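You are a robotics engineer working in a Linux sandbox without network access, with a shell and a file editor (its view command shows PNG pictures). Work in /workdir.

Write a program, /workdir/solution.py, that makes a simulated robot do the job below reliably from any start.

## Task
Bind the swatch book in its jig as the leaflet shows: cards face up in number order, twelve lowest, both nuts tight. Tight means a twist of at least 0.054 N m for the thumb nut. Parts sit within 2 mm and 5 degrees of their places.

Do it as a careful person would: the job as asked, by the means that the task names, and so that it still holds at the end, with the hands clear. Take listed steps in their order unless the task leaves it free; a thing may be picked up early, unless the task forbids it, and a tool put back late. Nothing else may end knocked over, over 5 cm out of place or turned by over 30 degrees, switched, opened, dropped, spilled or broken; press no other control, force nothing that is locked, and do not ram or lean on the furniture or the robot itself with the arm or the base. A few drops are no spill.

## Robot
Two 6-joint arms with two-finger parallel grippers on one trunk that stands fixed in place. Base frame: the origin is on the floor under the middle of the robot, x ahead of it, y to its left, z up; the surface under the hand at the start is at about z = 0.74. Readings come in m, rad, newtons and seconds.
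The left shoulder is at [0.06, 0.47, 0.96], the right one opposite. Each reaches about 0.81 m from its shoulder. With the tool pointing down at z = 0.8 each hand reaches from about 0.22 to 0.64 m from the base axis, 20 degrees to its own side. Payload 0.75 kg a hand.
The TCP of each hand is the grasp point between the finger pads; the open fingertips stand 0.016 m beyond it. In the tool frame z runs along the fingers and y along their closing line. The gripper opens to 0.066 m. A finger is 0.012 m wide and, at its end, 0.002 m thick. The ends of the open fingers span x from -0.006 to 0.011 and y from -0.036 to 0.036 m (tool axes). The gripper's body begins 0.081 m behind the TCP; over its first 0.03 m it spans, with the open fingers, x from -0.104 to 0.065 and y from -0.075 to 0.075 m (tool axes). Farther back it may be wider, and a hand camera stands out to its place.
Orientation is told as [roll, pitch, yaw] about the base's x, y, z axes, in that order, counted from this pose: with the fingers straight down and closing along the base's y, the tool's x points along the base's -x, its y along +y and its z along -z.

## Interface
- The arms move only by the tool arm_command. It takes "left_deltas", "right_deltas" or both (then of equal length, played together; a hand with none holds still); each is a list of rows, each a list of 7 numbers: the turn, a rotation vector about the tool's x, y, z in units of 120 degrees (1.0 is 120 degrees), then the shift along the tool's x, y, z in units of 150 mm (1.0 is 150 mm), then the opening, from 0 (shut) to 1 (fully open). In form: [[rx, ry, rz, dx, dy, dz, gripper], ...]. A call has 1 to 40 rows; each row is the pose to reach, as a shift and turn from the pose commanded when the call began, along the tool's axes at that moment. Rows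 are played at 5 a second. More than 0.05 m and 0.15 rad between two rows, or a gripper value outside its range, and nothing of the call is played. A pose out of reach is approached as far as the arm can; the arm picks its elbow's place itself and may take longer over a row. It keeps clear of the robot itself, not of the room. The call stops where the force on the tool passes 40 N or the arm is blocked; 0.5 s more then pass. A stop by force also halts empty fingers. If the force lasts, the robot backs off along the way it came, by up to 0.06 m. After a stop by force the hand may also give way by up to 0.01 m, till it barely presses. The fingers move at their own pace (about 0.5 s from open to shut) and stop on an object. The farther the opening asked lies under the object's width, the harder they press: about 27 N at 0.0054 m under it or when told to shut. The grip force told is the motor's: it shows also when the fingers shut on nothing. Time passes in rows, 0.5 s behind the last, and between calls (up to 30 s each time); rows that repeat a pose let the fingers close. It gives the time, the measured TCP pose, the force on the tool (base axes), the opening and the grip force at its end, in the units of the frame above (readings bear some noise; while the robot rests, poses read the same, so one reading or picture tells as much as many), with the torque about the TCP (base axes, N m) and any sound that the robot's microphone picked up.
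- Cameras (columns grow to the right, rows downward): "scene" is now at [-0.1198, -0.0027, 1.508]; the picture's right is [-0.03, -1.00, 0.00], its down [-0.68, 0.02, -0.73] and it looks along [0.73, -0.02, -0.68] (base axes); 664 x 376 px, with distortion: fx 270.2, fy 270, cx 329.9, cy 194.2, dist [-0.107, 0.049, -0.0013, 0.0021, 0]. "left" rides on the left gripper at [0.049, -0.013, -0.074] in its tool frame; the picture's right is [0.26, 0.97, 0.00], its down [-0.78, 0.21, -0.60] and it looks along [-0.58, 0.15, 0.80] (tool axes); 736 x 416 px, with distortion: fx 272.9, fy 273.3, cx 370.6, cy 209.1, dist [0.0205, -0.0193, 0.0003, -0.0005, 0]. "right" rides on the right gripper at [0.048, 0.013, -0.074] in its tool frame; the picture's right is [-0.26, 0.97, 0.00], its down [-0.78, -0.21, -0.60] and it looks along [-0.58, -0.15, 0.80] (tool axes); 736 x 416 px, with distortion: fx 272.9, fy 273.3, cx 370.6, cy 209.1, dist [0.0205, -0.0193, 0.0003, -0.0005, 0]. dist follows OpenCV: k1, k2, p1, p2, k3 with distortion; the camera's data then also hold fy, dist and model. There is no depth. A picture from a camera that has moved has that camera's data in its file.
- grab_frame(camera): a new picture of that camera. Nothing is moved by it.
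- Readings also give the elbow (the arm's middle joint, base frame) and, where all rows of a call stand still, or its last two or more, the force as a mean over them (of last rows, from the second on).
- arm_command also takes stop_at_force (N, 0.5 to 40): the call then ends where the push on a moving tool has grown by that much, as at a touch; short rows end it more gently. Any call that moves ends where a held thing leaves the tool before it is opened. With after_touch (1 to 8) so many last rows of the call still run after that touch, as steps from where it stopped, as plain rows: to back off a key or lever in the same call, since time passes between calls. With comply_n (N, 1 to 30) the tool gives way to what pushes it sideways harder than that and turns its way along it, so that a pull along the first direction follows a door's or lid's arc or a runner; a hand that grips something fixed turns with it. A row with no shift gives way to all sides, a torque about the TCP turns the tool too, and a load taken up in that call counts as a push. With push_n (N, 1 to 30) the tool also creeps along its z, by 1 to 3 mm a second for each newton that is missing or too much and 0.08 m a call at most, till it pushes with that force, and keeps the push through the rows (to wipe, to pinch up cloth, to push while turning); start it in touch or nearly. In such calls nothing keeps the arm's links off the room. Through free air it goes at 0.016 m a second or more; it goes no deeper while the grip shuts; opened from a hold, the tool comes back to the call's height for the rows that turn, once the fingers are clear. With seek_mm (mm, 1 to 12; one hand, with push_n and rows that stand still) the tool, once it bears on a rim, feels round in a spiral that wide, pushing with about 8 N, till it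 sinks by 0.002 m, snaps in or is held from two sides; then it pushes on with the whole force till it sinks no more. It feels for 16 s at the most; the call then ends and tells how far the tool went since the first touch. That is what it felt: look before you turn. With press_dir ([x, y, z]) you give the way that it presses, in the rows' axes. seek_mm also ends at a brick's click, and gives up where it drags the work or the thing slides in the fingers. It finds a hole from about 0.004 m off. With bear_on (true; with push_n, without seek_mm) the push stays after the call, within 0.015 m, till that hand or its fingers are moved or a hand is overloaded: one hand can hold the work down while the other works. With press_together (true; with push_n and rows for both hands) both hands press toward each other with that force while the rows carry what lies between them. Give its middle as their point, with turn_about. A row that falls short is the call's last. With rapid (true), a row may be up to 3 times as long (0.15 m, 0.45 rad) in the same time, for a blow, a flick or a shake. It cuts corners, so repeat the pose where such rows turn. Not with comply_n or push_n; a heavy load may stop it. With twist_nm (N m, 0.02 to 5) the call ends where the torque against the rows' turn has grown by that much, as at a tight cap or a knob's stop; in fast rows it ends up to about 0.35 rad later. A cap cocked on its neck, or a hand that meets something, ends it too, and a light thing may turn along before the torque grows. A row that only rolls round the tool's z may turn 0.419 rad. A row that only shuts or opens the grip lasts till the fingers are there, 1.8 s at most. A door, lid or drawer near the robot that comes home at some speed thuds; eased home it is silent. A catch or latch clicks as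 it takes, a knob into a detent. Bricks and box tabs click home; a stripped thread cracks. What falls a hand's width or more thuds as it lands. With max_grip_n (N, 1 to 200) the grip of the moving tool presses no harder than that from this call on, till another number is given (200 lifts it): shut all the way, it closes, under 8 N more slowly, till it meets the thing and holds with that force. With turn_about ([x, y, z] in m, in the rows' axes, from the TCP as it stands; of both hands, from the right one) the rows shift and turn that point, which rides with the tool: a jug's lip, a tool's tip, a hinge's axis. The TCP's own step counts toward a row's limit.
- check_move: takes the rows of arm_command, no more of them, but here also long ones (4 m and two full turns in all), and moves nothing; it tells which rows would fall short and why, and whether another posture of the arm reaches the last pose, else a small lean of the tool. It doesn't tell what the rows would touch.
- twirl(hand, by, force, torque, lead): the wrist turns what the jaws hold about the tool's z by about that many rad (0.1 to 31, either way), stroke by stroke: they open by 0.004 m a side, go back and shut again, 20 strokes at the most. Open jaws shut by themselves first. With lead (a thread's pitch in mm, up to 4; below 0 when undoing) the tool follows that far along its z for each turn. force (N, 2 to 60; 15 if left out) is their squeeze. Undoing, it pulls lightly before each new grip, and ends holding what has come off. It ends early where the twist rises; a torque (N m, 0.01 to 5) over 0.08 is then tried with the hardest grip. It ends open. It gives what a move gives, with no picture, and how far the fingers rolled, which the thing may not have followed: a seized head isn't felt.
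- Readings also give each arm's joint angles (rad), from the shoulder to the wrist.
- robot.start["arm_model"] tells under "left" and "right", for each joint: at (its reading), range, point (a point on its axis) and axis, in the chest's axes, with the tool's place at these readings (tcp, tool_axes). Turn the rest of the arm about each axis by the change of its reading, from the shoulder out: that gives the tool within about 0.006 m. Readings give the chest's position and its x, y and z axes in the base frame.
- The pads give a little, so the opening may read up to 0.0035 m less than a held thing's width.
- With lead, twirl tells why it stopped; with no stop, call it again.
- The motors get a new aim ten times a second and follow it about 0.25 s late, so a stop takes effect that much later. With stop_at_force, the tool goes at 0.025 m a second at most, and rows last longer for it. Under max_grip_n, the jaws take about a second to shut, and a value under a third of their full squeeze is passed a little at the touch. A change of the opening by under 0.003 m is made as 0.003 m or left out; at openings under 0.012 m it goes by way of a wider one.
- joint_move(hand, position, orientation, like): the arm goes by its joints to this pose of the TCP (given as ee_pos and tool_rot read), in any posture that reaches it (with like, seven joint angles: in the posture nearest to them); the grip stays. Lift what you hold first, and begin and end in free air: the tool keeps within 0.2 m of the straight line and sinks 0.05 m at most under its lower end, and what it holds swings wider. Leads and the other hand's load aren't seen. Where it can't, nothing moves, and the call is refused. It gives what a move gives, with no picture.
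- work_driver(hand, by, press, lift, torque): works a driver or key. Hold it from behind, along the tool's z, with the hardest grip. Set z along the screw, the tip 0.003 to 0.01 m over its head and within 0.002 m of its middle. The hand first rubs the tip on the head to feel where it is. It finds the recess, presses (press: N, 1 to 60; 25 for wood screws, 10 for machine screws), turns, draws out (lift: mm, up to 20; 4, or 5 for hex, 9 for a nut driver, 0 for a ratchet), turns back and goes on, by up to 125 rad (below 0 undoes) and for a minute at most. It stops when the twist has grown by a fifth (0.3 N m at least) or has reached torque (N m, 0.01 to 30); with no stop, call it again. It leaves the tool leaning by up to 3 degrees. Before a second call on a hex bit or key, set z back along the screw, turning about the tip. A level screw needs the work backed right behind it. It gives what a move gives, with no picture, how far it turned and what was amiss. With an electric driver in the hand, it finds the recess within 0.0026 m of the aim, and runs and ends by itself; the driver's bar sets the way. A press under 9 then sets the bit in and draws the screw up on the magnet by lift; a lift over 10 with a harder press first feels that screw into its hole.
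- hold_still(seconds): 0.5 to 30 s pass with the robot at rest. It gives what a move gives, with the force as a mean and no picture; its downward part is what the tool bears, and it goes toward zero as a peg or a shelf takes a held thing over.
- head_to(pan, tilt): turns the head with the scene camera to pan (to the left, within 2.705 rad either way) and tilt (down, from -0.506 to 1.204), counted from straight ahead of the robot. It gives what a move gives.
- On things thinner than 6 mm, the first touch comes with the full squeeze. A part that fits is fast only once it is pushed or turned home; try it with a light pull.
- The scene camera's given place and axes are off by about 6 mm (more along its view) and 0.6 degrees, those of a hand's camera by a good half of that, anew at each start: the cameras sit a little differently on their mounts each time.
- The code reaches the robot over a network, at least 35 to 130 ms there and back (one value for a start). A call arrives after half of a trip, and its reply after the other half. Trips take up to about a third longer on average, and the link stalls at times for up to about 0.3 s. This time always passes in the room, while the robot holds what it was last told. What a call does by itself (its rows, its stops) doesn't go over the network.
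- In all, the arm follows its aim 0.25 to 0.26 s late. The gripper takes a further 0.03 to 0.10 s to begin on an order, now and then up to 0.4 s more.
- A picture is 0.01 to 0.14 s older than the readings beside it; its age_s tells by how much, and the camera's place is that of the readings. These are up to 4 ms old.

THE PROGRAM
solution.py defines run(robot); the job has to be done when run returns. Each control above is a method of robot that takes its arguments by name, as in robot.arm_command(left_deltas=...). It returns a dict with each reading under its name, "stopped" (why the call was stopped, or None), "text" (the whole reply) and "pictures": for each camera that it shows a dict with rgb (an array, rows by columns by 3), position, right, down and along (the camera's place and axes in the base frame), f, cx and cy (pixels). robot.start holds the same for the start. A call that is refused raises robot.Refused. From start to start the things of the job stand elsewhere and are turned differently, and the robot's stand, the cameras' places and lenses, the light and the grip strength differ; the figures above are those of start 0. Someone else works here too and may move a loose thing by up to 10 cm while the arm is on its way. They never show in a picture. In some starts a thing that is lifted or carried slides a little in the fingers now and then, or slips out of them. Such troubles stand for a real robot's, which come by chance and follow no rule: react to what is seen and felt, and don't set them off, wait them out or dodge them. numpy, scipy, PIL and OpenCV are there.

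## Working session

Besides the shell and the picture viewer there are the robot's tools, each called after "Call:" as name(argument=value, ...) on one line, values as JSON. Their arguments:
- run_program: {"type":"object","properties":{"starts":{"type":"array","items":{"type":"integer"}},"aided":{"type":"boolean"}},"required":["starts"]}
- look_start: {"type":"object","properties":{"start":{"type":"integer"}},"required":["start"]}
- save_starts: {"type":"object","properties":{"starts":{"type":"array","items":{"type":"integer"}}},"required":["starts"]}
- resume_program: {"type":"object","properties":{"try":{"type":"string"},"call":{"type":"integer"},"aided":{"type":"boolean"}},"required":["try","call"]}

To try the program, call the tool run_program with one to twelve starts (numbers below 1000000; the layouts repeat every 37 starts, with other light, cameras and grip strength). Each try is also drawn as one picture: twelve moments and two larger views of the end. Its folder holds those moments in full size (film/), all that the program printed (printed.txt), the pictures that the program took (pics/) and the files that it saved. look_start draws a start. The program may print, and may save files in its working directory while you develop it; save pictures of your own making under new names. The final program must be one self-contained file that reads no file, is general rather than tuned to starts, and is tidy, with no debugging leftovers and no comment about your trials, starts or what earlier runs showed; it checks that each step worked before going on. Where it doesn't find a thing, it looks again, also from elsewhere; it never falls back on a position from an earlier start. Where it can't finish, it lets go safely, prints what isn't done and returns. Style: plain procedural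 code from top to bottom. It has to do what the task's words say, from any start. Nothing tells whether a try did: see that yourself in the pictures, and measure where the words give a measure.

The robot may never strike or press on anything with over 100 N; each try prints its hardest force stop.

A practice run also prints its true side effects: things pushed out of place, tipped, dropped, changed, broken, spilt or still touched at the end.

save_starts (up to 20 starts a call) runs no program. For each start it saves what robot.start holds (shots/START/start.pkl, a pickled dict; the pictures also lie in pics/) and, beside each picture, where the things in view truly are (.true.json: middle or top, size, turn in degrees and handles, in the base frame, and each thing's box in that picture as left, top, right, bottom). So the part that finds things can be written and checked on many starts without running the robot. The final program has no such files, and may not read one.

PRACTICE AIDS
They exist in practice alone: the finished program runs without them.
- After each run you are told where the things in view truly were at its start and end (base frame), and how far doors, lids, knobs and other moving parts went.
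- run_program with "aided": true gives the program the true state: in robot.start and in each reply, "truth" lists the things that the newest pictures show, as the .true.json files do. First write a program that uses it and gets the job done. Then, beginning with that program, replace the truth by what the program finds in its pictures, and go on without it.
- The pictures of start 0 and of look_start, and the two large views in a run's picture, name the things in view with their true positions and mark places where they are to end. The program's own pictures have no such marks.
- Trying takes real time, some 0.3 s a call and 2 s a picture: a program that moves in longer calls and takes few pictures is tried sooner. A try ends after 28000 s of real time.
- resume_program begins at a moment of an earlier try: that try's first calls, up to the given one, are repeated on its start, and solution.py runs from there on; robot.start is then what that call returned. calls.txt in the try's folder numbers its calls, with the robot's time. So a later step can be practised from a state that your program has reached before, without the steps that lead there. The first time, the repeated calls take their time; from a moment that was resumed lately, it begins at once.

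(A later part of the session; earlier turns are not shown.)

```bash
cd /workdir; cat src/e_survey.py; cat t19.py
```

```text
# ---------------------------------------------------------------- survey: the cards' places and the arms' errors

# The swatch of cards 1 to 12 as the leaflet shows it, as a share of the card's white.
SWATCH_COLOURS = np.array([[1.0, 1.0, 0.39], [0.92, 0.73, 0.29], [1.0, 0.57, 0.29], [0.97, 0.26, 0.28],
                           [1.0, 0.66, 0.79], [0.62, 0.34, 0.78], [0.22, 0.32, 0.83], [0.31, 0.86, 0.88],
                           [0.37, 0.67, 0.29], [0.63, 0.35, 0.25], [0.76, 0.78, 0.83], [0.3, 0.29, 0.31]])
ERROR_SIZES = np.r_[[6 * MM] * 3, [0.6 * DEG] * 3, [1.5 * DEG] * 6, [4 * MM] * 3, [0.25 * DEG] * 3]


def view_pose(arm, point, yaw, distance, lean=(0, 0, 0)):
    """A pose from which the hand's camera sees a point clear of the fingers."""
    R = turn(lean) @ turn(UP * yaw) @ FINGERS_DOWN
    return leant_into_reach(arm, pose(point - R @ (0.049 - 0.36 * distance, 0, distance - 0.074), R), np.asarray(point))


def swatch_colour(view, T):
    """A card's swatch as a share of its white; None if too little of it is in sight."""
    swatch, face = patch(view, "colour", T, np.array([-12, 36, -20, 10]) * MM), patch(view, "colour", T, rectangle(15, 0, 70, 53))
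    return np.median(swatch, 0) / np.percentile(face, 85, axis=0) if len(swatch) > 100 else None


def colour_miss(colour, swatch):
    """How far a colour is from a swatch, whatever the exposure has done to its depth."""
    return norm(colour - swatch ** np.linspace(0.9, 2.6, 18)[:, None], axis=1).min()


def sighting(view, fit, floor, **more):
    """A fitted pose in the camera's frame, with the matrix that turns a miss in its own axes into standard errors."""
    axes = np.kron(np.eye(2), fit.T[:3, :3])
    spread = axes.T @ inv(fit.information + np.eye(6)) @ axes + np.diag(np.repeat(floor, 3) ** 2)
    return Record(T=inv(view.T) @ fit.T, scale=np.linalg.cholesky(inv(spread)).T, **more)


def sight_fingers(arm):
    view = make_view(hand_view(arm).lens, arm.nominal_mount)
    fits = [fit_edges([view], finger_shape(arm.opening), pose(np.array(shift) * MM), [4 * MM] * 3 + [0.25 * DEG] * 3, True)
            for shift in ((0, 0, 0), (4, 0, 2), (-4, 0, -2), (0, 4, 0), (0, -4, 0))]
    fit = max(fits, key=lambda fit: fit.support)
    if fit.support < 0.6:
        raise Trouble(f"the {arm.side} camera does not show its fingers")
    arm.fingers, arm.sightings = sighting(view, fit, (0.05 * MM, 0.1 * DEG)), []
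    set_errors(arm, np.r_[np.zeros(12), difference(inv(arm.fingers.T), arm.nominal_mount)])


def sight_cards(view, cards):
    """Add the cards in a view to the arm's sightings, and those not seen before to the list of cards."""
    for guess in find_pattern(view, CARD, "white", (*view.T[:2, 3], ON_RAILS), 0.4)[:18]:
        fit = fit_edges([view], CARD, guess, [10 * MM] * 3 + [5 * DEG] * 3)
        colour, ray = swatch_colour(view, fit.T), view.T[:3, 3] - fit.T[:3, 3]
        if fit.support < 0.8 or fit.seen < 0.6 or colour is None or norm(ray) > 0.5 or unit(ray)[2] < 0.5:
            continue
        costs = [norm(card.T[:2, 3] - fit.T[:2, 3]) / 0.1 + norm(card.colours[0] - colour) / 0.5 for card in cards]
        if min(costs, default=1) >= 1:
            cards.append(Record(T=level_pose(*fit.T[:2, 3], ON_RAILS, yaw_of(fit.T)), colours=[]))
            costs.append(0)
        cards[np.argmin(costs)].colours.append(colour)
        view.arm.sightings.append(sighting(view, fit, (0.2 * MM, 0.1 * DEG), q=tuple(view.q), card=np.argmin(costs)))


def calibrate(arms, cards):
    """Find the arms' errors and the cards' places that explain all sightings.  Gives the typical misfit."""
    def miss(seen, T):
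        D = inv(seen.T) @ T
        error = seen.scale @ np.r_[D[:3, 3], cv2.Rodrigues(D[:3, :3])[0][:, 0]]
        return error / (1 + error @ error / 30) ** 0.25

    def misses(unknowns):
        result = []
        for card, (x, y, yaw) in zip(cards, unknowns[18 * len(arms):].reshape(-1, 3)):
            card.T = level_pose(x, y, ON_RAILS, yaw)
        for arm, errors in zip(arms, unknowns[:18 * len(arms)].reshape(-1, 18)):
            set_errors(arm, errors)
            cameras = {q: inv(true_pose(arm, q) @ arm.mount) for q in {seen.q for seen in arm.sightings}}
            result += [errors / ERROR_SIZES, miss(arm.fingers, inv(arm.mount))]
            result += [miss(seen, cameras[seen.q] @ cards[seen.card].T) for seen in arm.sightings]
        return np.concatenate(result)

    first = np.concatenate([arm.errors for arm in arms] + [(*card.T[:2, 3], yaw_of(card.T)) for card in cards])
    misfit = misses(least_squares(misses, first, x_scale=0.01, ftol=1e-3, max_nfev=12).x)
    for arm in arms:
        take_reading(arm, arm.reply)
    return np.sqrt(np.mean(misfit ** 2))


def survey(arms):
    """Look at the cards from many postures.  Gives their poses by number and leaves the arms calibrated."""
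    cards = []

    def look(arm, *place):
        move(arm, view_pose(arm, *place))
        sight_cards(hand_view(arm), cards)

    for arm in arms:
        park(arm)
        sight_fingers(arm)
    for arm in arms:
        side = np.sign(arm.shoulder[1])
        for x, y in ((0.38, 0.3), (0.28, 0.2), (0.46, 0.15)):
            look(arm, (x, side * y, ON_RAILS), np.pi, 0.32)
            calibrate(arms, cards)
        if not cards:
            raise Trouble("no cards are in sight")
        places = np.array([card.T[:3, 3] for card in cards])
        middle = places[np.argsort(-side * places[:, 1])[:4]].mean(0)
        for x, y, yaw, distance, lean in ((-.04, -.12, 90, .22, (0, 0)), (.02, -.06, 90, .17, (20, 0)),
                                          (-.06, .0, 90, .16, (-20, 10)), (.0, .0, 135, .25, (0, -25)),
                                          (-.06, .0, 180, .15, (0, 15)), (.0, -.04, 235, .2, (15, -10)),
                                          (-.04, -.08, 270, .17, (-15, 0))):
            look(arm, middle + (x, side * y, 0), yaw * DEG, distance, np.r_[lean, 0] * DEG)
        for beyond, yaw in ((0.36, 180), (0.42, 180 - side * 45)):      # cards that the other arm sees too
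            look(arm, (middle[0] - 0.05, middle[1] - side * beyond, ON_RAILS), yaw * DEG, 0.25)
        if calibrate(arms, cards) > 2.0:
            raise Trouble(f"the {arm.side} arm's pictures do not agree with its readings")
        park(arm)
    colours = np.array([np.median(card.colours, 0) for card in cards])
    found, numbers = linear_sum_assignment(norm(colours[:, None] - SWATCH_COLOURS, axis=2))
    return {number + 1: cards[k].T for k, number in zip(found, numbers)}


from off import *
import glob
from book import finger_shape
def fingers(lens,mount,opening,shifts,doubt=4):
    view=make_view(lens,mount)
    return [fit_edges([view],finger_shape(opening),pose(np.array(s)*MM),[doubt*MM]*3+[0.25*DEG]*3,True) for s in shifts]
if __name__=='__main__':
  for p in sorted(glob.glob('shots/*/start.pkl'),key=lambda p:int(p.split('/')[1])):
    st=pickle.load(open(p,'rb'));out=[]
    for side in('left','right'):
        arm=make_arm(Record(start=st),side)
        a=max(fingers(st['pictures'][side],arm.nominal_mount,arm.opening,((0,0,0),(4,0,2),(-4,0,-2),(0,4,0),(0,-4,0))),key=lambda f:f.support)
        fs=fingers(st['pictures'][side],arm.nominal_mount,arm.opening,itertools.product((0,-6,6),repeat=3),6);b=max(fs,key=lambda f:f.support)
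        out.append(f'{a.support:.2f} {b.support:.2f} n{sum(f.support>b.support-.05 for f in fs)} {(b.T[:3,3]*1e3).round(0)}')
    print(p.split('/')[1],*out)
```

```bash
cd /workdir; cat src/a_head.py src/b_arm.py
```

```text
"""Bind the swatch book in its jig: back cover, cards 12 to 1, front cover, spine bar, two thumb nuts.

Lengths are in metres and poses are 4 x 4 matrices in the base frame.  A flat part's frame lies in the
middle of its upper face, with x toward the spine and z up.
"""
import contextlib
import itertools
from types import SimpleNamespace

import cv2
import numpy as np
from scipy.linalg import block_diag
from scipy.optimize import least_squares, linear_sum_assignment
from scipy.spatial.transform import Rotation

MM = 0.001
DEG = np.pi / 180
UP = np.array([0.0, 0.0, 1.0])
TABLE = 0.74


class Record(SimpleNamespace):
    """Named values; two records are equal only if they are the same."""
    __eq__, __ne__, __hash__ = object.__eq__, object.__ne__, object.__hash__


class Trouble(Exception):
    """A step cannot be finished."""


class Lost(Trouble):
    """A thing is nowhere on the table."""


class Moved(Trouble):
    """A thing was found, but not quite where the plan has it."""


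# ---------------------------------------------------------------- geometry

inv = np.linalg.inv
norm = np.linalg.norm


def turn(vector):
    return cv2.Rodrigues(np.asarray(vector, float))[0]


def turn_vector(R):
    return Rotation.from_matrix(R).as_rotvec()


def pose(place=(0, 0, 0), R=np.eye(3)):
    T = np.eye(4)
    T[:3, :3], T[:3, 3] = R, place
    return T


def level_pose(x, y, z, yaw):
    return pose((x, y, z), turn(UP * yaw))


def shifted(T, x=0.0, y=0.0, z=0.0):
    """T moved along the base's axes."""
    return pose(T[:3, 3] + (x, y, z), T[:3, :3])


def nudged(T, step):
    """T moved by step[:3] and turned about its own origin by step[3:], both in the base's axes."""
    return pose(T[:3, 3] + step[:3], turn(step[3:6]) @ T[:3, :3])


def difference(A, B):
    """The step that nudges B into A."""
    return np.r_[A[:3, 3] - B[:3, 3], turn_vector(A[:3, :3] @ B[:3, :3].T)]


def apply(T, points):
    return np.asarray(points, float) @ T[:3, :3].T + T[:3, 3]


def unit(v):
    return v / np.maximum(norm(v, axis=-1, keepdims=True), 1e-12)


def wrap(angle):
    return (angle + np.pi) % (2 * np.pi) - np.pi


def yaw_of(T):
    return np.arctan2(T[1, 0], T[0, 0])


def tilt_of(T):
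    return np.arccos(np.clip(abs(T[2, 2]), 0, 1))


def turn_onto(a, b):
    """The shortest turn that takes direction a to direction b, as a vector."""
    axis = np.cross(a, b)
    return unit(axis) * np.arctan2(norm(axis), a @ b)


# ---------------------------------------------------------------- the arms

JOINTS = [0, 1, 3, 4, 5, 6]                     # the third of the seven readings is no joint
FINGERS_DOWN = np.diag([1.0, -1.0, -1.0])       # tool axes at yaw 0
WRIST = 0.2                                     # from the wrist's centre to the TCP
REACH = 0.592                                   # from the shoulder to the wrist's centre, elbow still bent
STRAIGHT_ARM = 0.604
FULL_OPENING = 0.066
TIP = np.array([3.5, 0.0, 15.5]) * MM           # middle between the fingertips, tool frame
NUT_AXIS = np.array([2.5, 0.0, 15.5]) * MM      # where the axis of a held nut passes between them
FREE_AIR = TABLE + 0.1                          # over the posts and nuts of the book in its jig


def read_pose(reply, side):
    R = Rotation.from_euler("xyz", reply[side + "_tool_rot"]).as_matrix() @ np.diag([-1.0, 1.0, -1.0])
    return pose(reply[side + "_ee_pos"], R)


def camera_pose(picture):
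    axes = np.stack([picture["right"], picture["down"], picture["along"]], 1)
    return pose(picture["position"], Rotation.from_matrix(axes).as_matrix())


def make_arm(robot, side):
    start = robot.start
    model, chest = start["arm_model"][side], np.array(start["chest position"])
    arm = Record(robot=robot, side=side, home=np.array(model["at"])[JOINTS],
                 limits=np.array(model["range"])[JOINTS], points=np.array(model["point"])[JOINTS] + chest,
                 axes=unit(np.array(model["axis"])[JOINTS]),
                 tool=pose(model["tcp"] + chest, Rotation.from_matrix(np.array(model["tool_axes"]).T).as_matrix()),
                 aim=read_pose(start, side), grip=FULL_OPENING, held=None, in_hand=None, adrift=False)
    arm.shoulder = arm.points[1]
    arm.nominal_mount = inv(arm.aim) @ camera_pose(start["pictures"][side])
    set_errors(arm, np.zeros(18))
    # A joint rests at its aim minus bias, and short of that by slack; both are learnt on the way.
    arm.bias, arm.slack = np.array([[0, -0.4, 0.3, 0, -0.2, 0], [0.3, 0.7, 0.55, 0.2, 0.25, 0.3]]) * DEG
    take_reading(arm, start)
    return arm


def set_errors(arm, errors):
    """Take on 18 corrections: of the arm's footing, of its joints' zeros and of its camera's mount."""
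    arm.footing = nudged(pose(arm.shoulder), errors[:6]) @ pose(-arm.shoulder)
    arm.errors, arm.zeros = errors, errors[6:12]
    arm.mount = nudged(arm.nominal_mount, errors[12:])


def forward(arm, q):
    """The tool's pose at joint angles q, and the Jacobian there."""
    T, axes, points = np.eye(4), np.empty((6, 3)), np.empty((6, 3))
    for k in range(6):
        axes[k], points[k] = T[:3, :3] @ arm.axes[k], T[:3, :3] @ arm.points[k] + T[:3, 3]
        R = turn(arm.axes[k] * (q[k] - arm.home[k]))
        T = T @ pose(arm.points[k] - R @ arm.points[k], R)
    T = T @ arm.tool
    return T, np.vstack([np.cross(axes, T[:3, 3] - points).T, axes.T])


def inverse(arm, T, q, zeros=0.0):
    """The joint angles near q that give pose T, or come closest to it."""
    for _ in range(25):
        now, J = forward(arm, q + zeros)
        miss = difference(T, now)
        if np.abs(miss).max() < 1e-5:
            break
        step = np.linalg.solve(J.T @ J + 1e-6 * np.eye(6), J.T @ miss)
        q = np.clip(q + step / max(1.0, np.abs(step).max() / 0.4), *arm.limits.T + [[0.012], [-0.012]])
    return q


def true_pose(arm, q):
    return arm.footing @ forward(arm, q + arm.zeros)[0]


def joints_for(arm, T, q):
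    """The joint angles near q that truly put the hand at T, or as close to it as the straight arm gets."""
    T = inv(arm.footing) @ T
    away = wrist_centre(T) - arm.shoulder
    return inverse(arm, shifted(T, *unit(away) * min(0.0, STRAIGHT_ARM - norm(away))), q, arm.zeros)


def take_reading(arm, reply):
    arm.q = inverse(arm, read_pose(reply, arm.side), np.array(reply[arm.side + "_joint angles"])[JOINTS])
    arm.T = true_pose(arm, arm.q)
    arm.opening = reply[arm.side + "_opening"]
    arm.reply = reply


def wrist_centre(T):
    return T[:3, 3] - WRIST * T[:3, 2]


def stretch(arm, T):
    return norm(wrist_centre(T) - arm.shoulder)


def hand_pose(tips, yaw, lean=(0, 0, 0)):
    """The pose with the fingertips at a point, the camera on the side of yaw, then leant by a turn vector."""
    R = turn(lean) @ turn(UP * yaw) @ FINGERS_DOWN
    return pose(np.asarray(tips) - R @ TIP, R)


def roll_and_lean(arm, T):
    """A hand pose as the wrist's roll away from its middle position, and the lean."""
    lean = turn_onto(-UP, T[:3, 2])
    return wrap(yaw_of(turn(-lean) @ T[:3, :3]) - facing_yaw(arm, wrist_centre(T))), lean


def facing_yaw(arm, point):
    """The yaw at which the hand has its camera toward its shoulder."""
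    return np.arctan2(*(arm.shoulder - point)[1::-1])


def too_near(T):
    """Would the gripper meet the robot's body?"""
    x, _, z = apply(T, (0, 0, -0.09))
    return x < 0.25 and z < TABLE + 0.23


def leant_into_reach(arm, T, pivot):
    """T leant about a point as far as it takes to reach it."""
    axis = np.array([0, 1.0, 0]) if too_near(T) else unit(np.cross(pivot - arm.shoulder, UP))
    for angle in np.arange(0, 56, 2) * DEG:
        leant = pose(pivot, turn(axis * angle)) @ pose(-pivot) @ T
        if stretch(arm, leant) <= REACH - 0.02 and not too_near(leant):
            break
    return leant


def way_between(arm, A, B, step):
    """Poses on a straight way from A to B.  The hand rolls the way round that its wrist allows."""
    (roll_a, lean_a), (roll_b, lean_b) = roll_and_lean(arm, A), roll_and_lean(arm, B)
    yaw_a, yaw_b = (yaw_of(turn(-lean) @ T[:3, :3]) for lean, T in ((lean_a, A), (lean_b, B)))
    swing = roll_b - roll_a + wrap(yaw_b - yaw_a - roll_b + roll_a)
    tips_a, tips_b = apply(A, TIP), apply(B, TIP)
    count = int(max(norm(tips_b - tips_a) / step, np.hypot(swing, norm(lean_b - lean_a)) / 0.09)) + 1
    return [hand_pose(tips_a + t * (tips_b - tips_a), yaw_a + t * swing, lean_a + t * (lean_b - lean_a))
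            for t in np.arange(1, count + 1) / count]


def lose_aim(arm):
    """Estimate the commanded pose after the robot has changed it."""
    arm.aim, arm.adrift = forward(arm, arm.q + arm.bias)[0], True


def renew_aim(arm):
    """In free air, command the aim outright, so that it is known exactly again."""
    angles = Rotation.from_matrix(arm.aim[:3, :3] @ np.diag([-1.0, 1.0, -1.0])).as_euler("xyz")
    with contextlib.suppress(arm.robot.Refused):
        take_reading(arm, arm.robot.joint_move(hand=arm.side, position=arm.aim[:3, 3].tolist(), orientation=angles.tolist(),
                                               like=np.insert(arm.q, 2, 0.0).tolist()))
        arm.adrift = False


def command(arm, aims, **options):
    """Command the aims, one to a row, and tell if all of them were in reach."""
    for first in range(0, len(aims), 40):
        part = aims[first:first + 40]
        steps = [inv(arm.aim) @ aim for aim in part]
        rows = [[*map(float, np.r_[turn_vector(S[:3, :3]) / (120 * DEG), S[:3, 3] / 0.15]), arm.grip / FULL_OPENING]
                for S in steps]
        try:
            reply = arm.robot.arm_command(**{arm.side + "_deltas": rows}, **options)
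        except arm.robot.Refused as refusal:
            raise Trouble(f"the {arm.side} arm refuses a move: {refusal}") from None
        take_reading(arm, reply)
        arm.aim = part[-1]
        if reply["stopped"] or "out of reach" in reply["text"]:
            lose_aim(arm)
            if reply["stopped"]:
                raise Trouble(reply["stopped"].split(";")[0])
            return False
    return True


def play(arm, way):
    """Command a way of joint angles, with rows put between those that are too far apart."""
    aims = [arm.aim]
    for q in way:
        last, step = aims[-1], difference(forward(arm, q)[0], aims[-1])
        count = int(max(norm(step[:3]) / 0.045, norm(step[3:]) / 0.14)) + 1
        aims += [nudged(last, step * k / count) for k in range(1, count + 1)]
    return command(arm, aims[1:])


def joint_way(arm, goals, step):
    """Joint angles along straight ways through the goals."""
    way, T = [arm.q], arm.T
    for goal in goals:
        for waypoint in way_between(arm, T, goal, step):
            way.append(joints_for(arm, waypoint, way[-1]))
        T = goal
    return way[1:]


def move(arm, *goals, step=0.03):
    """Go briskly through the goals, as far as they are in reach.  The hand ends some millimetres off."""
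    play(arm, [q + arm.bias for q in joint_way(arm, goals, step)])


def creep(arm, goal, step=2.5 * MM, free=True):
    """Go slowly to a goal, leading each joint by what friction holds it back.  Moves in free air teach that lead."""
    way = joint_way(arm, [goal], step)
    sense = np.tanh((way[-1] - arm.q) / (0.07 * DEG))
    if not play(arm, [q + arm.bias + arm.slack * sense for q in way]):
        raise Trouble(f"the {arm.side} arm falls short")
    if free:
        lag = np.clip(way[-1] - arm.q, -0.6 * DEG, 0.6 * DEG)
        arm.bias = np.clip(arm.bias + 0.28 * lag, -1.5 * DEG, 1.5 * DEG)
        arm.slack = np.clip(arm.slack + 0.22 * lag * sense, 0.1 * DEG, 1.3 * DEG)


def off_by(goal, T, points=TIP, weights=1.0):
    """How far points of something at T are from where the goal has them."""
    return norm((apply(goal, points) - apply(T, points)) * weights, axis=-1).max()


def settle(arm, goal, tolerance=1.5 * MM, points=TIP, tries=6):
    """Creep until the readings have the hand at the goal; the height counts for less."""
    for _ in range(tries):
        creep(arm, goal)
        if off_by(goal, arm.T, points, (1, 1, 0.4)) < tolerance:
            return


def lower(arm, goal, step=2.5 * MM):
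    """Creep down to a goal at which the hand may touch something, and press a little if it falls short."""
    creep(arm, goal, step, free=False)
    short = arm.T[2, 3] - goal[2, 3]
    if short > 0.7 * MM:
        creep(arm, shifted(goal, z=-min(short, 2.5 * MM)), free=False)


def set_grip(arm, opening, force=200):
    arm.grip = float(np.clip(opening, 0, FULL_OPENING))
    command(arm, [arm.aim], max_grip_n=force)


def wrist_roll(arm):
    """How far the last joint has rolled the hand about its own z."""
    return arm.q[5] * np.sign(arm.axes[5] @ arm.tool[:3, 2])


def roll(arm, angle, about=NUT_AXIS):
    """Roll the hand along its own z about a point, and give the twist that the wrist then holds."""
    count = int(abs(angle) / 0.41) + 1
    command(arm, [arm.aim @ pose(about, turn(UP * angle * k / count)) @ pose(-about) for k in range(1, count + 1)])
    return -np.dot(arm.reply[arm.side + "_ft_torque"], arm.T[:3, 2])


def roll_back(arm, angle):
    """Roll the empty hand to an angle.  That shakes the other joints to where they truly rest, which teaches their bias."""
    q = arm.q
    move(arm, arm.T)
    roll(arm, angle - wrist_roll(arm))
    arm.bias[:5] = np.clip(arm.bias - 0.8 * (arm.q - q), -1.5 * DEG, 1.5 * DEG)[:5]


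def aloft(T):
    """T raised until the fingertips pass over everything."""
    return shifted(T, z=max(0.0, FREE_AIR - apply(T, TIP)[2]))


def choose_opening(arm, opening):
    """Set the opening for the next moves, once the fingers are clear of whatever is still between them."""
    if abs(opening - arm.grip) > 1 * MM and apply(arm.T, TIP)[2] < FREE_AIR - 5 * MM:
        move(arm, aloft(arm.T))
    arm.grip = opening


def park(arm):
    """Draw the hand up and out of the way of the other arm."""
    rest = hand_pose((0.3, arm.shoulder[1], 0.95), np.pi)
    if norm(rest[:3, 3] - arm.T[:3, 3]) > 0.03:
        move(arm, aloft(arm.T), rest, step=0.04)


def travel(job, arm, goal):
    """Bring a hand to a pose, with the other arm parked.  An empty hand goes high; a load goes no higher than it must."""
    for other in job.arms:
        if other is not arm:
            park(other)
    if arm.adrift and not arm.held:
        move(arm, aloft(arm.T))
        renew_aim(arm)
    if arm.held:
        way = [arm.T] + way_between(arm, arm.T, goal, 0.03)
        levels = np.array([T[2, 3] + headroom(job, arm, T, 25 * MM) + 20 * MM for T in way])
        move(arm, *[shifted(T, z=max(0.0, levels[max(k - 1, 0):k + 2].max() - T[2, 3])) for k, T in enumerate(way)], goal,
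             step=0.04)
    else:
        move(arm, aloft(arm.T), aloft(goal), goal)
```

```bash
cd /workdir; cat src/f_find.py src/g_plan.py
```

```text
# ---------------------------------------------------------------- finding the things

LEVEL = np.r_[[8 * MM] * 2, 0.7 * MM, [0.4 * DEG] * 2, 6 * DEG]     # doubts of a pose whose height is known,
LOOSE = np.r_[[8 * MM] * 3, [10 * DEG] * 2, 6 * DEG]                # of one that is guessed from a pattern
NEAR = np.r_[[3 * MM] * 2, 1.5 * MM, [2 * DEG] * 2, 3 * DEG]        # and of one that was measured before
FOUND, SURE = 0.71, 0.84                                            # scores from which a fit is believed


def make_thing(name, shape, number=None):
    return Record(name=name, shape=shape, T=None, number=number, placed=False)


def is_that_card(job, views, card, T):
    """Is the swatch at a pose that of this card rather than of another one that lies open?  If it is hidden, the place tells."""
    colours = [colour for view in views if (colour := swatch_colour(view, T)) is not None]
    if not colours:
        return card.T is not None and off_by(T, card.T, HOLES) < 0.03
    misses = {other.number: colour_miss(np.mean(colours, 0), SWATCH_COLOURS[other.number - 1])
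              for other in job.cards if not other.placed or other.number - card.number in (0, 1)}
    unmoved = card.T is not None and card.T[2, 3] < ON_RAILS + 5 * MM and off_by(T, card.T, HOLES) < 8 * MM
    return misses[card.number] < min(0.45, min(misses.values()) + 0.1 + unmoved)


def is_taken(job, thing, place):
    """Would a nut at this place be the other nut, or a hole of the bar?"""
    return any(other is not thing and other.T is not None and norm(other.T[2, 3] - place[2]) < 0.03 - 0.02 * other.placed
               and inside(*apply(inv(other.T), place)[:2], other.shape.box, 3 * MM)
               for other in job.nuts + [job.bar] * (not job.bar.placed))


def is_on_picture(job, place):
    """The flowers on the front cover can pass for brass."""
    return job.front.T is not None and inside(*apply(inv(job.front.T), place)[:2], COVER_PICTURE, 3 * MM)


def gap_under(job, thing, shape, T):
    """Points of a thing's underside, and how far they would be above the ground at a pose."""
    points = 0.8 * footprint(shape, shape.radius / 14) - UP * shape.thick
    return points, apply(T, points)[:, 2] - ground(job, apply(T, points), without=[thing, job.back])


def likelihood(job, thing, shape, T):
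    """A factor that favours poses in which a thing lies flat and borne, and makes up for a lying nut's faint outline."""
    points, gap = gap_under(job, thing, shape, T)
    if T[2, 3] < TABLE - 8 * MM or (thing in job.nuts and is_taken(job, thing, T[:3, 3])):
        return 0.0
    if np.median(gap) < -2.5 * MM or (shape.box is not PLATE and is_on_picture(job, T[:3, 3])):
        return 0.8
    borne = points[np.abs(gap) < 1.8 * MM, :2]
    if len(borne) and tilt_of(T) < 2.5 * DEG and np.all(borne.min(0) * borne.max(0) <= 0):
        return 1.06 if shape is LYING_NUT else 1.0
    on_post = job.back.placed and norm(apply(inv(job.back.T), T[:3, 3])[:2] - HOLES[:, :2], axis=1).min() < 4 * MM
    return 0.85 if thing in job.nuts and not on_post else 0.94


def fit_thing(job, views, thing, guess, doubt, close=False, shape=None):
    """Fit a thing to the views from a guess, and give the fit a score between 0 and 1."""
    holder, shape = next((arm for arm in job.arms if arm.held is thing), None), shape or thing.shape
    if thing in job.nuts and tilt_of(guess) < 5 * DEG:
        doubt = np.r_[doubt[:3], np.minimum(doubt[3:5], 0.7 * DEG), 20 * DEG if shape is LYING_NUT else 0.1 * DEG]
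    fit = fit_edges(views, shape, guess, doubt, close, holder.T[:3, :3] if holder else np.eye(3))
    stuff = 1.0 if holder else max(shape.stuff(view, fit.T) for view in views)
    enough = 0.15 if holder else 0.25 if close else 0.45
    fit.shape, fit.score = shape, fit.support * min(1.0, fit.seen / enough) * min(1.0, stuff / 0.75)
    if fit.score > 0.3 and not holder and thing is not job.jig:
        fit.score *= not thing.number or is_that_card(job, views, thing, fit.T)
        fit.score *= 1.0 if thing.placed else likelihood(job, thing, shape, fit.T)
    return fit


def fit_both_ways(job, views, thing, shape, guess):
    """Fits from a guess as it is, and from where its line of sight has the thing lying flat."""
    flat, ray = level_pose(*guess[:3, 3], yaw_of(guess)), guess[:3, 3] - views[-1].T[:3, 3]
    if thing is job.jig or thing.placed:
        return [fit_thing(job, views, thing, shifted(flat, *ray * (height_of(job, thing) - flat[2, 3]) / ray[2]), LEVEL)]
    for _ in range(2):
        flat = shifted(flat, *-ray * np.percentile(gap_under(job, thing, shape, flat)[1], 8) / ray[2])
    return [fit_thing(job, views, thing, T, doubt, shape=shape) for T, doubt in ((guess, LOOSE), (flat, LEVEL))]


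def height_of(job, thing):
    return TABLE + JIG_BASE if thing is job.jig else thing.T[2, 3]


def accept(thing, fit):
    """Take a fit as a thing's pose; what is in the book stays level and at its height."""
    thing.T, thing.shape = level_pose(*fit.T[:2, 3], thing.T[2, 3], yaw_of(fit.T)) if thing.placed else fit.T, fit.shape


def ranked(fits):
    return sorted(fits, key=lambda fit: -fit.score)


def look_for(job, view, thing, centre, span):
    """The fits of a thing in a view within span of a centre, the best first."""
    shape, known = NUT if thing in job.nuts else thing.shape, thing is job.jig or thing.placed
    areas = [((*centre[:2], height_of(job, thing) if known else TABLE + 11 * MM), span)]
    if not known and job.jig.T is not None and norm(job.jig.T[:2, 3] - centre[:2]) < span + 0.08:
        levels = [job.back.T[2, 3] + z + shape.thick for z in (stack_height(job), POST_HEIGHT)] if job.back.placed else []
        areas += [((*job.jig.T[:2, 3], z), 0.08) for z in levels + [TABLE + 30 * MM]]
    guesses = [guess @ level_pose(0, 0, 0, yaw) for area in areas for name in shape.found_in
               for guess in find_pattern(view, shape, name, *area)[:8 if thing.number else 4]
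               for yaw in (0, np.pi)[:1 + (shape in (BACK, JIG))]]
    guesses = sorted((guess for guess in guesses if shape.stuff(view, guess) > 0.15), key=lambda guess: -shape.stuff(view, guess))
    fits = ranked(fit for guess in guesses for fit in fit_both_ways(job, [view], thing, shape, guess))
    if not known and not any(fit.score > SURE for fit in fits):
        tilts = [pose(R=turn(np.array(way) * 16 * DEG)) for way in ((1, 0, 0), (-1, 0, 0), (0, 1, 0), (0, -1, 0))]
        starts = guesses[:2] + [fit.T for fit in fits[:2]]
        fits += [fit_thing(job, [view], thing, T @ tilt, LOOSE, shape=shape) for T in starts for tilt in tilts]
        if shape is NUT and span < 0.05 and not any(fit.score > FOUND for fit in fits):
            fits += [fit for T in starts for yaw in ALL_ROUND[:12:2]
                     for fit in fit_both_ways(job, [view], thing, LYING_NUT, level_pose(*T[:3, 3], yaw))]
    return ranked(fits)


def view_of(job, arm, thing):
    """A picture from a hand's camera, without the posts and the bar where they stand in front of a thing."""
    view = hand_view(arm)
    if job.back.placed and thing.shape in (CARD, FRONT, BAR):
        for hole in HOLES:
            mask_out(view, apply(job.back.T, [hole + (x * 4 * MM, y * 4 * MM, z) for x in (1, -1) for y in (1, -1)
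                                              for z in (stack_height(job), POST_HEIGHT)]), 2)
    if job.bar.placed and thing is job.front:
        mask_out(view, apply(job.bar.T, corners_of(BAR)), 3)
    return view


def sight(job, view, thing):
    """Measure a thing anew at or near the place where it is believed to be, and tell if it is there."""
    fits = [fit_thing(job, [view], thing, thing.T, NEAR if thing.shape.box is PLATE and not thing.placed else LEVEL, True)]
    if fits[0].score < SURE:
        fits[0].score += 0.03
        if thing.shape in (BAR, BACK) and not thing.placed:
            fits.append(fit_thing(job, [view], thing, thing.T, np.r_[LOOSE[:2], 3 * MM, LOOSE[3:]], True))
        fits = ranked(fits + look_for(job, view, thing, thing.T[:3, 3], 0.03))
    if fits[0].score > FOUND:
        accept(thing, fits[0])
    return fits[0].score > FOUND


def nearer_arm(job, point):
    return min(job.arms, key=lambda arm: norm(arm.shoulder - point))


def close_look(job, thing, near, span, least=FOUND):
    """Look for a thing near a pose from two sides.  Gives the score if it was found with at least that, or else zero.

    The jig is looked at from the side of its stripe.
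    """
    point, views, fits = near[:3, 3], [], []
    arm = nearer_arm(job, apply(near, (0.3, 0, 0)) if thing is job.jig else point)
    distance = 0.13 + 0.75 * min(thing.shape.radius, 0.1) + 0.8 * max(0.0, span - 0.04)
    for swing in (-30 * DEG, 35 * DEG):
        travel(job, arm, view_pose(arm, point, facing_yaw(arm, point) + swing, distance))
        views.append(view_of(job, arm, thing))
        fits = ranked(fits + look_for(job, views[-1], thing, point, span)[:3])
        if fits and fits[0].score > 0.6:
            point = fits[0].T[:3, 3]
    joint = [fit for single in fits[:5] for fit in fit_both_ways(job, views, thing, single.shape, single.T)]
    if thing.T is not None and not least > FOUND:
        joint.append(fit_thing(job, views, thing, thing.T, LEVEL, True))
    for fit in ranked(joint) + [fit for fit in fits if fit.score > SURE]:
        if fit.score > least:
            accept(thing, fit)
            return fit.score
    return 0.0


def search(job, things, near):
    """Look over the table, beginning near a point, until all of the things are found."""
    if not things:
        return
    scores, examined = {thing: FOUND for thing in things}, []
    spots = [np.array([x, y, TABLE]) for x in (0.28, 0.42, 0.56, 0.68) for y in np.arange(-0.55, 0.56, 0.22)]
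    spots = sorted((spot for spot in spots if ground(job, spot[None], 0.03) < FREE_AIR), key=lambda spot: norm(spot - near))
    for swing in (0, 60 * DEG):
        for spot in spots:
            arm = nearer_arm(job, spot)
            travel(job, arm, view_pose(arm, spot, facing_yaw(arm, spot) + swing, 0.25))
            view = view_of(job, arm, things[0])
            for thing in [thing for thing in things if scores[thing] < SURE]:
                for fit in look_for(job, view, thing, spot, 0.2):
                    if fit.score > 0.5 and not any(fit.shape is old.shape and off_by(fit.T, old.T, np.zeros(3)) < 15 * MM
                                                   and fit.score < old.score + 0.1 for old in examined):
                        examined.append(fit)
                        scores[thing] = close_look(job, thing, fit.T, 0.03, scores[thing]) or scores[thing]
                        break
            if min(scores.values()) >= SURE:
                return
        if min(scores.values()) > FOUND:
            return
    raise Lost("not found: " + ", ".join(thing.name for thing in things if scores[thing] == FOUND))


def locate(job, thing):
    """Find a thing again that is not where it was."""
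    height = np.clip(thing.T[2, 3], TABLE, ground(job, thing.T[None, :3, 3], 0.02, [thing])[0] + 0.02)
    near = shifted(thing.T, z=height - thing.T[2, 3])
    if not (close_look(job, thing, near, 0.04) or close_look(job, thing, near, 0.15)):
        search(job, [thing], near[:3, 3])


def move_along(things, before, after):
    """Shift and turn things over the table as one of them has gone from one pose to another."""
    slide = level_pose(*after[:2, 3], 0, yaw_of(after)) @ inv(level_pose(*before[:2, 3], 0, yaw_of(before)))
    for thing in things:
        thing.T = slide @ thing.T


def book_of(job):
    return [job.jig] + [part for part in job.parts if part.placed]


def board_under(job, thing):
    return next((board for board in job.boards if thing.T[2, 3] > BOARD_TOP + 2 * MM
                 and inside(*apply(inv(board.T), thing.T[:3, 3])[:2], board.shape.box)), None)


def with_load(job, carrier):
    """The jig or a board, and the parts on it."""
    if carrier is job.jig:
        return book_of(job)
    return [carrier] + [part for part in job.parts if not part.placed and board_under(job, part) is carrier]


def locate_board(job, board):
    """Measure a board anew by the outline of its nearer half; what lies on it has gone along."""
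    arm, point = nearer_arm(job, board.T[:3, 3]), board.T[:3, 3] - (0.1, 0, 0)
    travel(job, arm, view_pose(arm, point, facing_yaw(arm, point), 0.3))
    view, doubt = hand_view(arm), np.r_[[15 * MM] * 2, 0.5 * MM, [0.2 * DEG] * 2, 4 * DEG]
    fits = [fit_edges([view], board.shape, shifted(board.T, x, y), doubt, True)
            for x, y in itertools.product((0, 0.02, -0.02), repeat=2)]
    fit = max(fits, key=lambda fit: fit.support - off_by(fit.T, board.T))
    if fit.support > 0.55 and fit.seen > 0.2:
        move_along(with_load(job, board), board.T, fit.T)


def locate_book(job):
    """Find the jig again, by the uppermost sheet in it if there is one."""
    top = [thing for thing in book_of(job) if thing.shape not in (BAR, NUT)][-1]
    before = top.T
    if close_look(job, top, before, 0.04) or close_look(job, top, before, 0.15):
        after, top.T = top.T, before
        move_along(book_of(job), before, after)


# ---------------------------------------------------------------- planning grasps

# Points on one finger (y from its inner face) and on the gripper's body, in the tool frame.
FINGER_POINTS = np.array([(x, y, z) for z, xs, out in ((15.5, (-1, 3.5, 8.3), 2.3), (10, (-3, 3.5, 9.5), 4.8),
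                                                       (2, (-6, 2, 11), 8), (-8, (-9.5, 2, 13), 12), (-20, (-14, -4, 6, 16), 17),
                                                       (-35, (-19, -7, 6, 19), 24), (-50, (-24, -8, 10, 30), 30))
                          for x in xs for y in (0, out / 2, out)]) * MM
BODY_POINTS = np.array([(x, y, z) for x in (-104, -70, -35, 0, 35, 65) for y in range(-75, 76, 25) for z in (-81, -111)]
                       + [(x, y, -68) for x in (35, 50, 65) for y in (-30, 0, 30)]) * MM
HOVER = 30 * MM                                 # of the fingertips over a thing, for a last look
LEANS = np.arange(-50, 51, 5) * DEG


def ground(job, points, margin=0.0, without=()):
    """The height of whatever stands on the table at or within a margin of the points."""
    heights, flat = np.full(points.shape[:-1], TABLE), points[..., :2].reshape(-1, 2)
    for thing in job.things:
        if thing.T is None or thing in without \
                or norm(np.clip(thing.T[:2, 3], flat.min(0), flat.max(0)) - thing.T[:2, 3]) > thing.shape.radius + margin:
            continue
        into = inv(thing.T[:2, :2]).T
        for z, box in thing.shape.tops:
            origin = apply(thing.T, UP * z)
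            local = (points[..., :2] - origin[:2]) @ into
            top = origin[2] + local @ thing.T[2, :2]
            heights = np.where(inside(local[..., 0], local[..., 1], box, margin), np.maximum(heights, top), heights)
    return heights


def footprint(shape, spacing=4 * MM):
    """Points all over a part's face."""
    xs, ys = (np.linspace(*ends, int(np.ptp(ends) / spacing) + 1) for ends in shape.box.reshape(2, 2))
    return np.array([(x, y, 0.0) for x in xs for y in ys])


def finger_points(opening):
    return np.vstack([(FINGER_POINTS + (0, opening / 2, 0)) * (1, side, 1) for side in (1, -1)])


def finger_tips(hand, opening):
    return apply(hand, TIP + np.outer((0.5, -0.5), (0, opening, 0)))


def is_clear(job, points, margin, without=()):
    return np.all(points[:, 2] > ground(job, points, margin, without) - 0.6 * MM)


def headroom(job, arm, T, margin):
    """How far a hand at T would have to rise for itself and its load to clear what stands within a margin."""
    load = apply(arm.in_hand, footprint(arm.held.shape, 10 * MM) - UP * arm.held.shape.thick)
    points = apply(T, np.vstack([load, finger_points(arm.opening), BODY_POINTS]))
    return (ground(job, points, margin, [job.leaflet]) - points[:, 2]).max()


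def crowding(job, thing, hand, width, opening):
    """A cost that grows as the fingers come closer to other things or to where they missed; endless if the hand would hit one."""
    stack, tips = book_of(job)[1:] * thing.placed, finger_tips(hand, opening)
    spread, shut = (apply(hand, finger_points(gap)) for gap in (opening, width))
    if is_clear(job, apply(hand, BODY_POINTS) - UP * 8 * MM, 12 * MM):
        for cost, margin in ((0.0, 5 * MM), (1.0, 3.2 * MM), (2.5, 1.9 * MM), (4.0, 0.9 * MM)):
            if is_clear(job, np.vstack([spread, shut]), margin, stack + [thing]) \
                    and is_clear(job, spread, min(margin, 2.9 * MM), stack):
                return cost + 2.0 * sum(norm(tips[:, None] - missed, axis=2).min() < 7 * MM for missed in job.misses)
    return np.inf


def strain(arm, hand, rise):
    """A cost that grows as the arm nears its limits at a pose and up to a rise above it; endless beyond them."""
    farthest = max(stretch(arm, hand), stretch(arm, shifted(hand, z=rise)))
    if farthest > REACH or too_near(hand) or abs(rolled := roll_and_lean(arm, hand)[0]) > 165 * DEG:
        return np.inf
    away, sense = wrist_centre(hand) - arm.shoulder, np.sign(arm.axes[0, 2])
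    q = joints_for(arm, hand, np.r_[sense * np.arctan2(away[1], away[0]), arm.home[1:3], 0, arm.home[4], -sense * rolled])
    if off_by(hand, true_pose(arm, q)) > 0.5 * MM or q[1] > arm.limits[1, 1] - 1.5 * DEG or q[4] < 12 * DEG \
            or abs(q[5]) > 168 * DEG:
        return np.inf
    return max(0.0, farthest - REACH + 0.025) / 0.012 + max(0.0, 30 * DEG - q[4]) / (10 * DEG) + (rolled / np.pi) ** 2


def within_reach(arm, hand, pivot):
    """A hand pose, pitched a little about its closing line through a pivot if the arm is too short for it."""
    for angle in np.array([0, 3, -3, 6, -6, 9, -9]) * DEG:
        pitched = pose(pivot, turn(hand[:3, 1] * angle)) @ pose(-pivot) @ hand
        if strain(arm, pitched, 15 * MM) < np.inf:
            return pitched
    raise Trouble(f"the {arm.held.name} has shifted too far in the fingers")


def grasps(job, thing, leans=LEANS, grips=None):
    """All ways to take a thing that the arms are long enough for, in its own frame, the best first."""
    options = []
    for hold, lean in itertools.product(grips or thing.shape.grips, leans):
        across = turn(UP * hold.yaw)[:, 1]
        for rank, depth in enumerate(hold.depths):
            hand = hand_pose(hold.at + UP * (4.7 * MM * abs(np.sin(lean)) - depth), hold.yaw, across * lean)
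            hand = hand @ pose(UP * hold.inset)
            if thing.shape is NUT:
                hand = hand @ pose(TIP - NUT_AXIS)
            options += [Record(arm=arm, hand=hand, width=hold.width, opening=hold.opening, depth=depth, firm=hold.firm,
                               rise=max(depth, 6 * MM),
                               cost=hold.cost + 0.7 * rank + (lean / (22 * DEG)) ** 2, effort=None)
                        for arm in job.arms if stretch(arm, thing.T @ hand) < REACH]
    return sorted(options, key=lambda option: option.cost)


def weigh_pickup(job, thing, option):
    """Work out, once, what it costs to get the fingers to a grasp and how far they open for it."""
    if option.effort is None:
        hand, option.effort = thing.T @ option.hand, np.inf
        start = strain(option.arm, hand, option.rise + HOVER)
        for extra, opening in ((0.0, option.opening), (1.3, option.width + 6 * MM)):
            if start + extra < option.effort:
                effort = start + extra + crowding(job, thing, hand, option.width, opening)
                if effort < option.effort:
                    option.effort, option.opening = effort, opening
    return option.effort


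def plan_grasp(job, thing, options, goals, landing=False):
    """The best of the grasps with which the hand also gets to one of the goals; or None.

    With landing, the thing is only set down at the goal, where the fingers need room too.
    """
    best, least, patience = None, np.inf, 40
    for option in options:
        if option.cost >= least or not patience:
            break
        arm = option.arm
        ends = [k for k, goal in enumerate(goals) if stretch(arm, goal @ option.hand) < REACH and (landing or option.firm)]
        if not ends or option.cost + weigh_pickup(job, thing, option) >= least:
            continue
        patience -= landing
        for k in ends:
            hand = goals[k] @ option.hand
            cost = option.cost + option.effort + strain(arm, hand, 0.06)
            if cost < least and not (landing and crowding(job, thing, hand, option.width, option.opening) > 1):
                best, least = Record(**vars(option), goal=k, total=cost), cost
    return best


def free_spots(job, thing, yaw):
    """Poses at which a part would lie flat and free on the boards, on the cards or on the book's front cover."""
    shape, spots = thing.shape, []
    loose = [other for other in job.parts if not other.placed and other is not thing]
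    sheets, small = ([other for other in loose if (other.shape in (CARD, FRONT)) == flat] for flat in (True, False))
    areas = [(board.T, board.shape.box - np.sign(board.shape.box) * 19 * MM) for board in job.boards]
    areas += [(job.front.T, rectangle(22, 0, 15, 0))] * job.front.placed
    centres = np.vstack([apply(T, footprint(Record(box=box), 14 * MM)) for T, box in areas])
    face = footprint(shape, 5 * MM if shape.box is PLATE else 3 * MM)
    points = centres[:, None] + apply(level_pose(0, 0, 0, yaw), face)
    levels = ground(job, points, 7 * MM, [thing]).max(1)
    borne = ground(job, points, -1.5 * MM, [thing]) > levels[:, None] - 1 * MM
    on_cards, crowded = ((ground(job, points, margin, [other for other in job.things if other not in others]) > TABLE).any(1)
                         for margin, others in ((12 * MM, sheets), (16 * MM, small)))
    spread = 0.4 * shape.box[1::2] + (8 * MM * (shape is BACK), 0)
    quarters = [np.all(face[:, :2] * signs > spread, axis=1) for signs in itertools.product((1, -1), repeat=2)]
    free = (levels > TABLE + 3 * MM) & ~crowded & (~on_cards | (shape is BACK))
    for centre, level, touching, covering in zip(centres[free], levels[free], borne[free], on_cards[free]):
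        if all(touching[quarter].any() for quarter in quarters):
            spots.append((0.2 * covering - 0.1 * touching.mean(), level_pose(*centre[:2], level + shape.thick, yaw)))
    return spots
```

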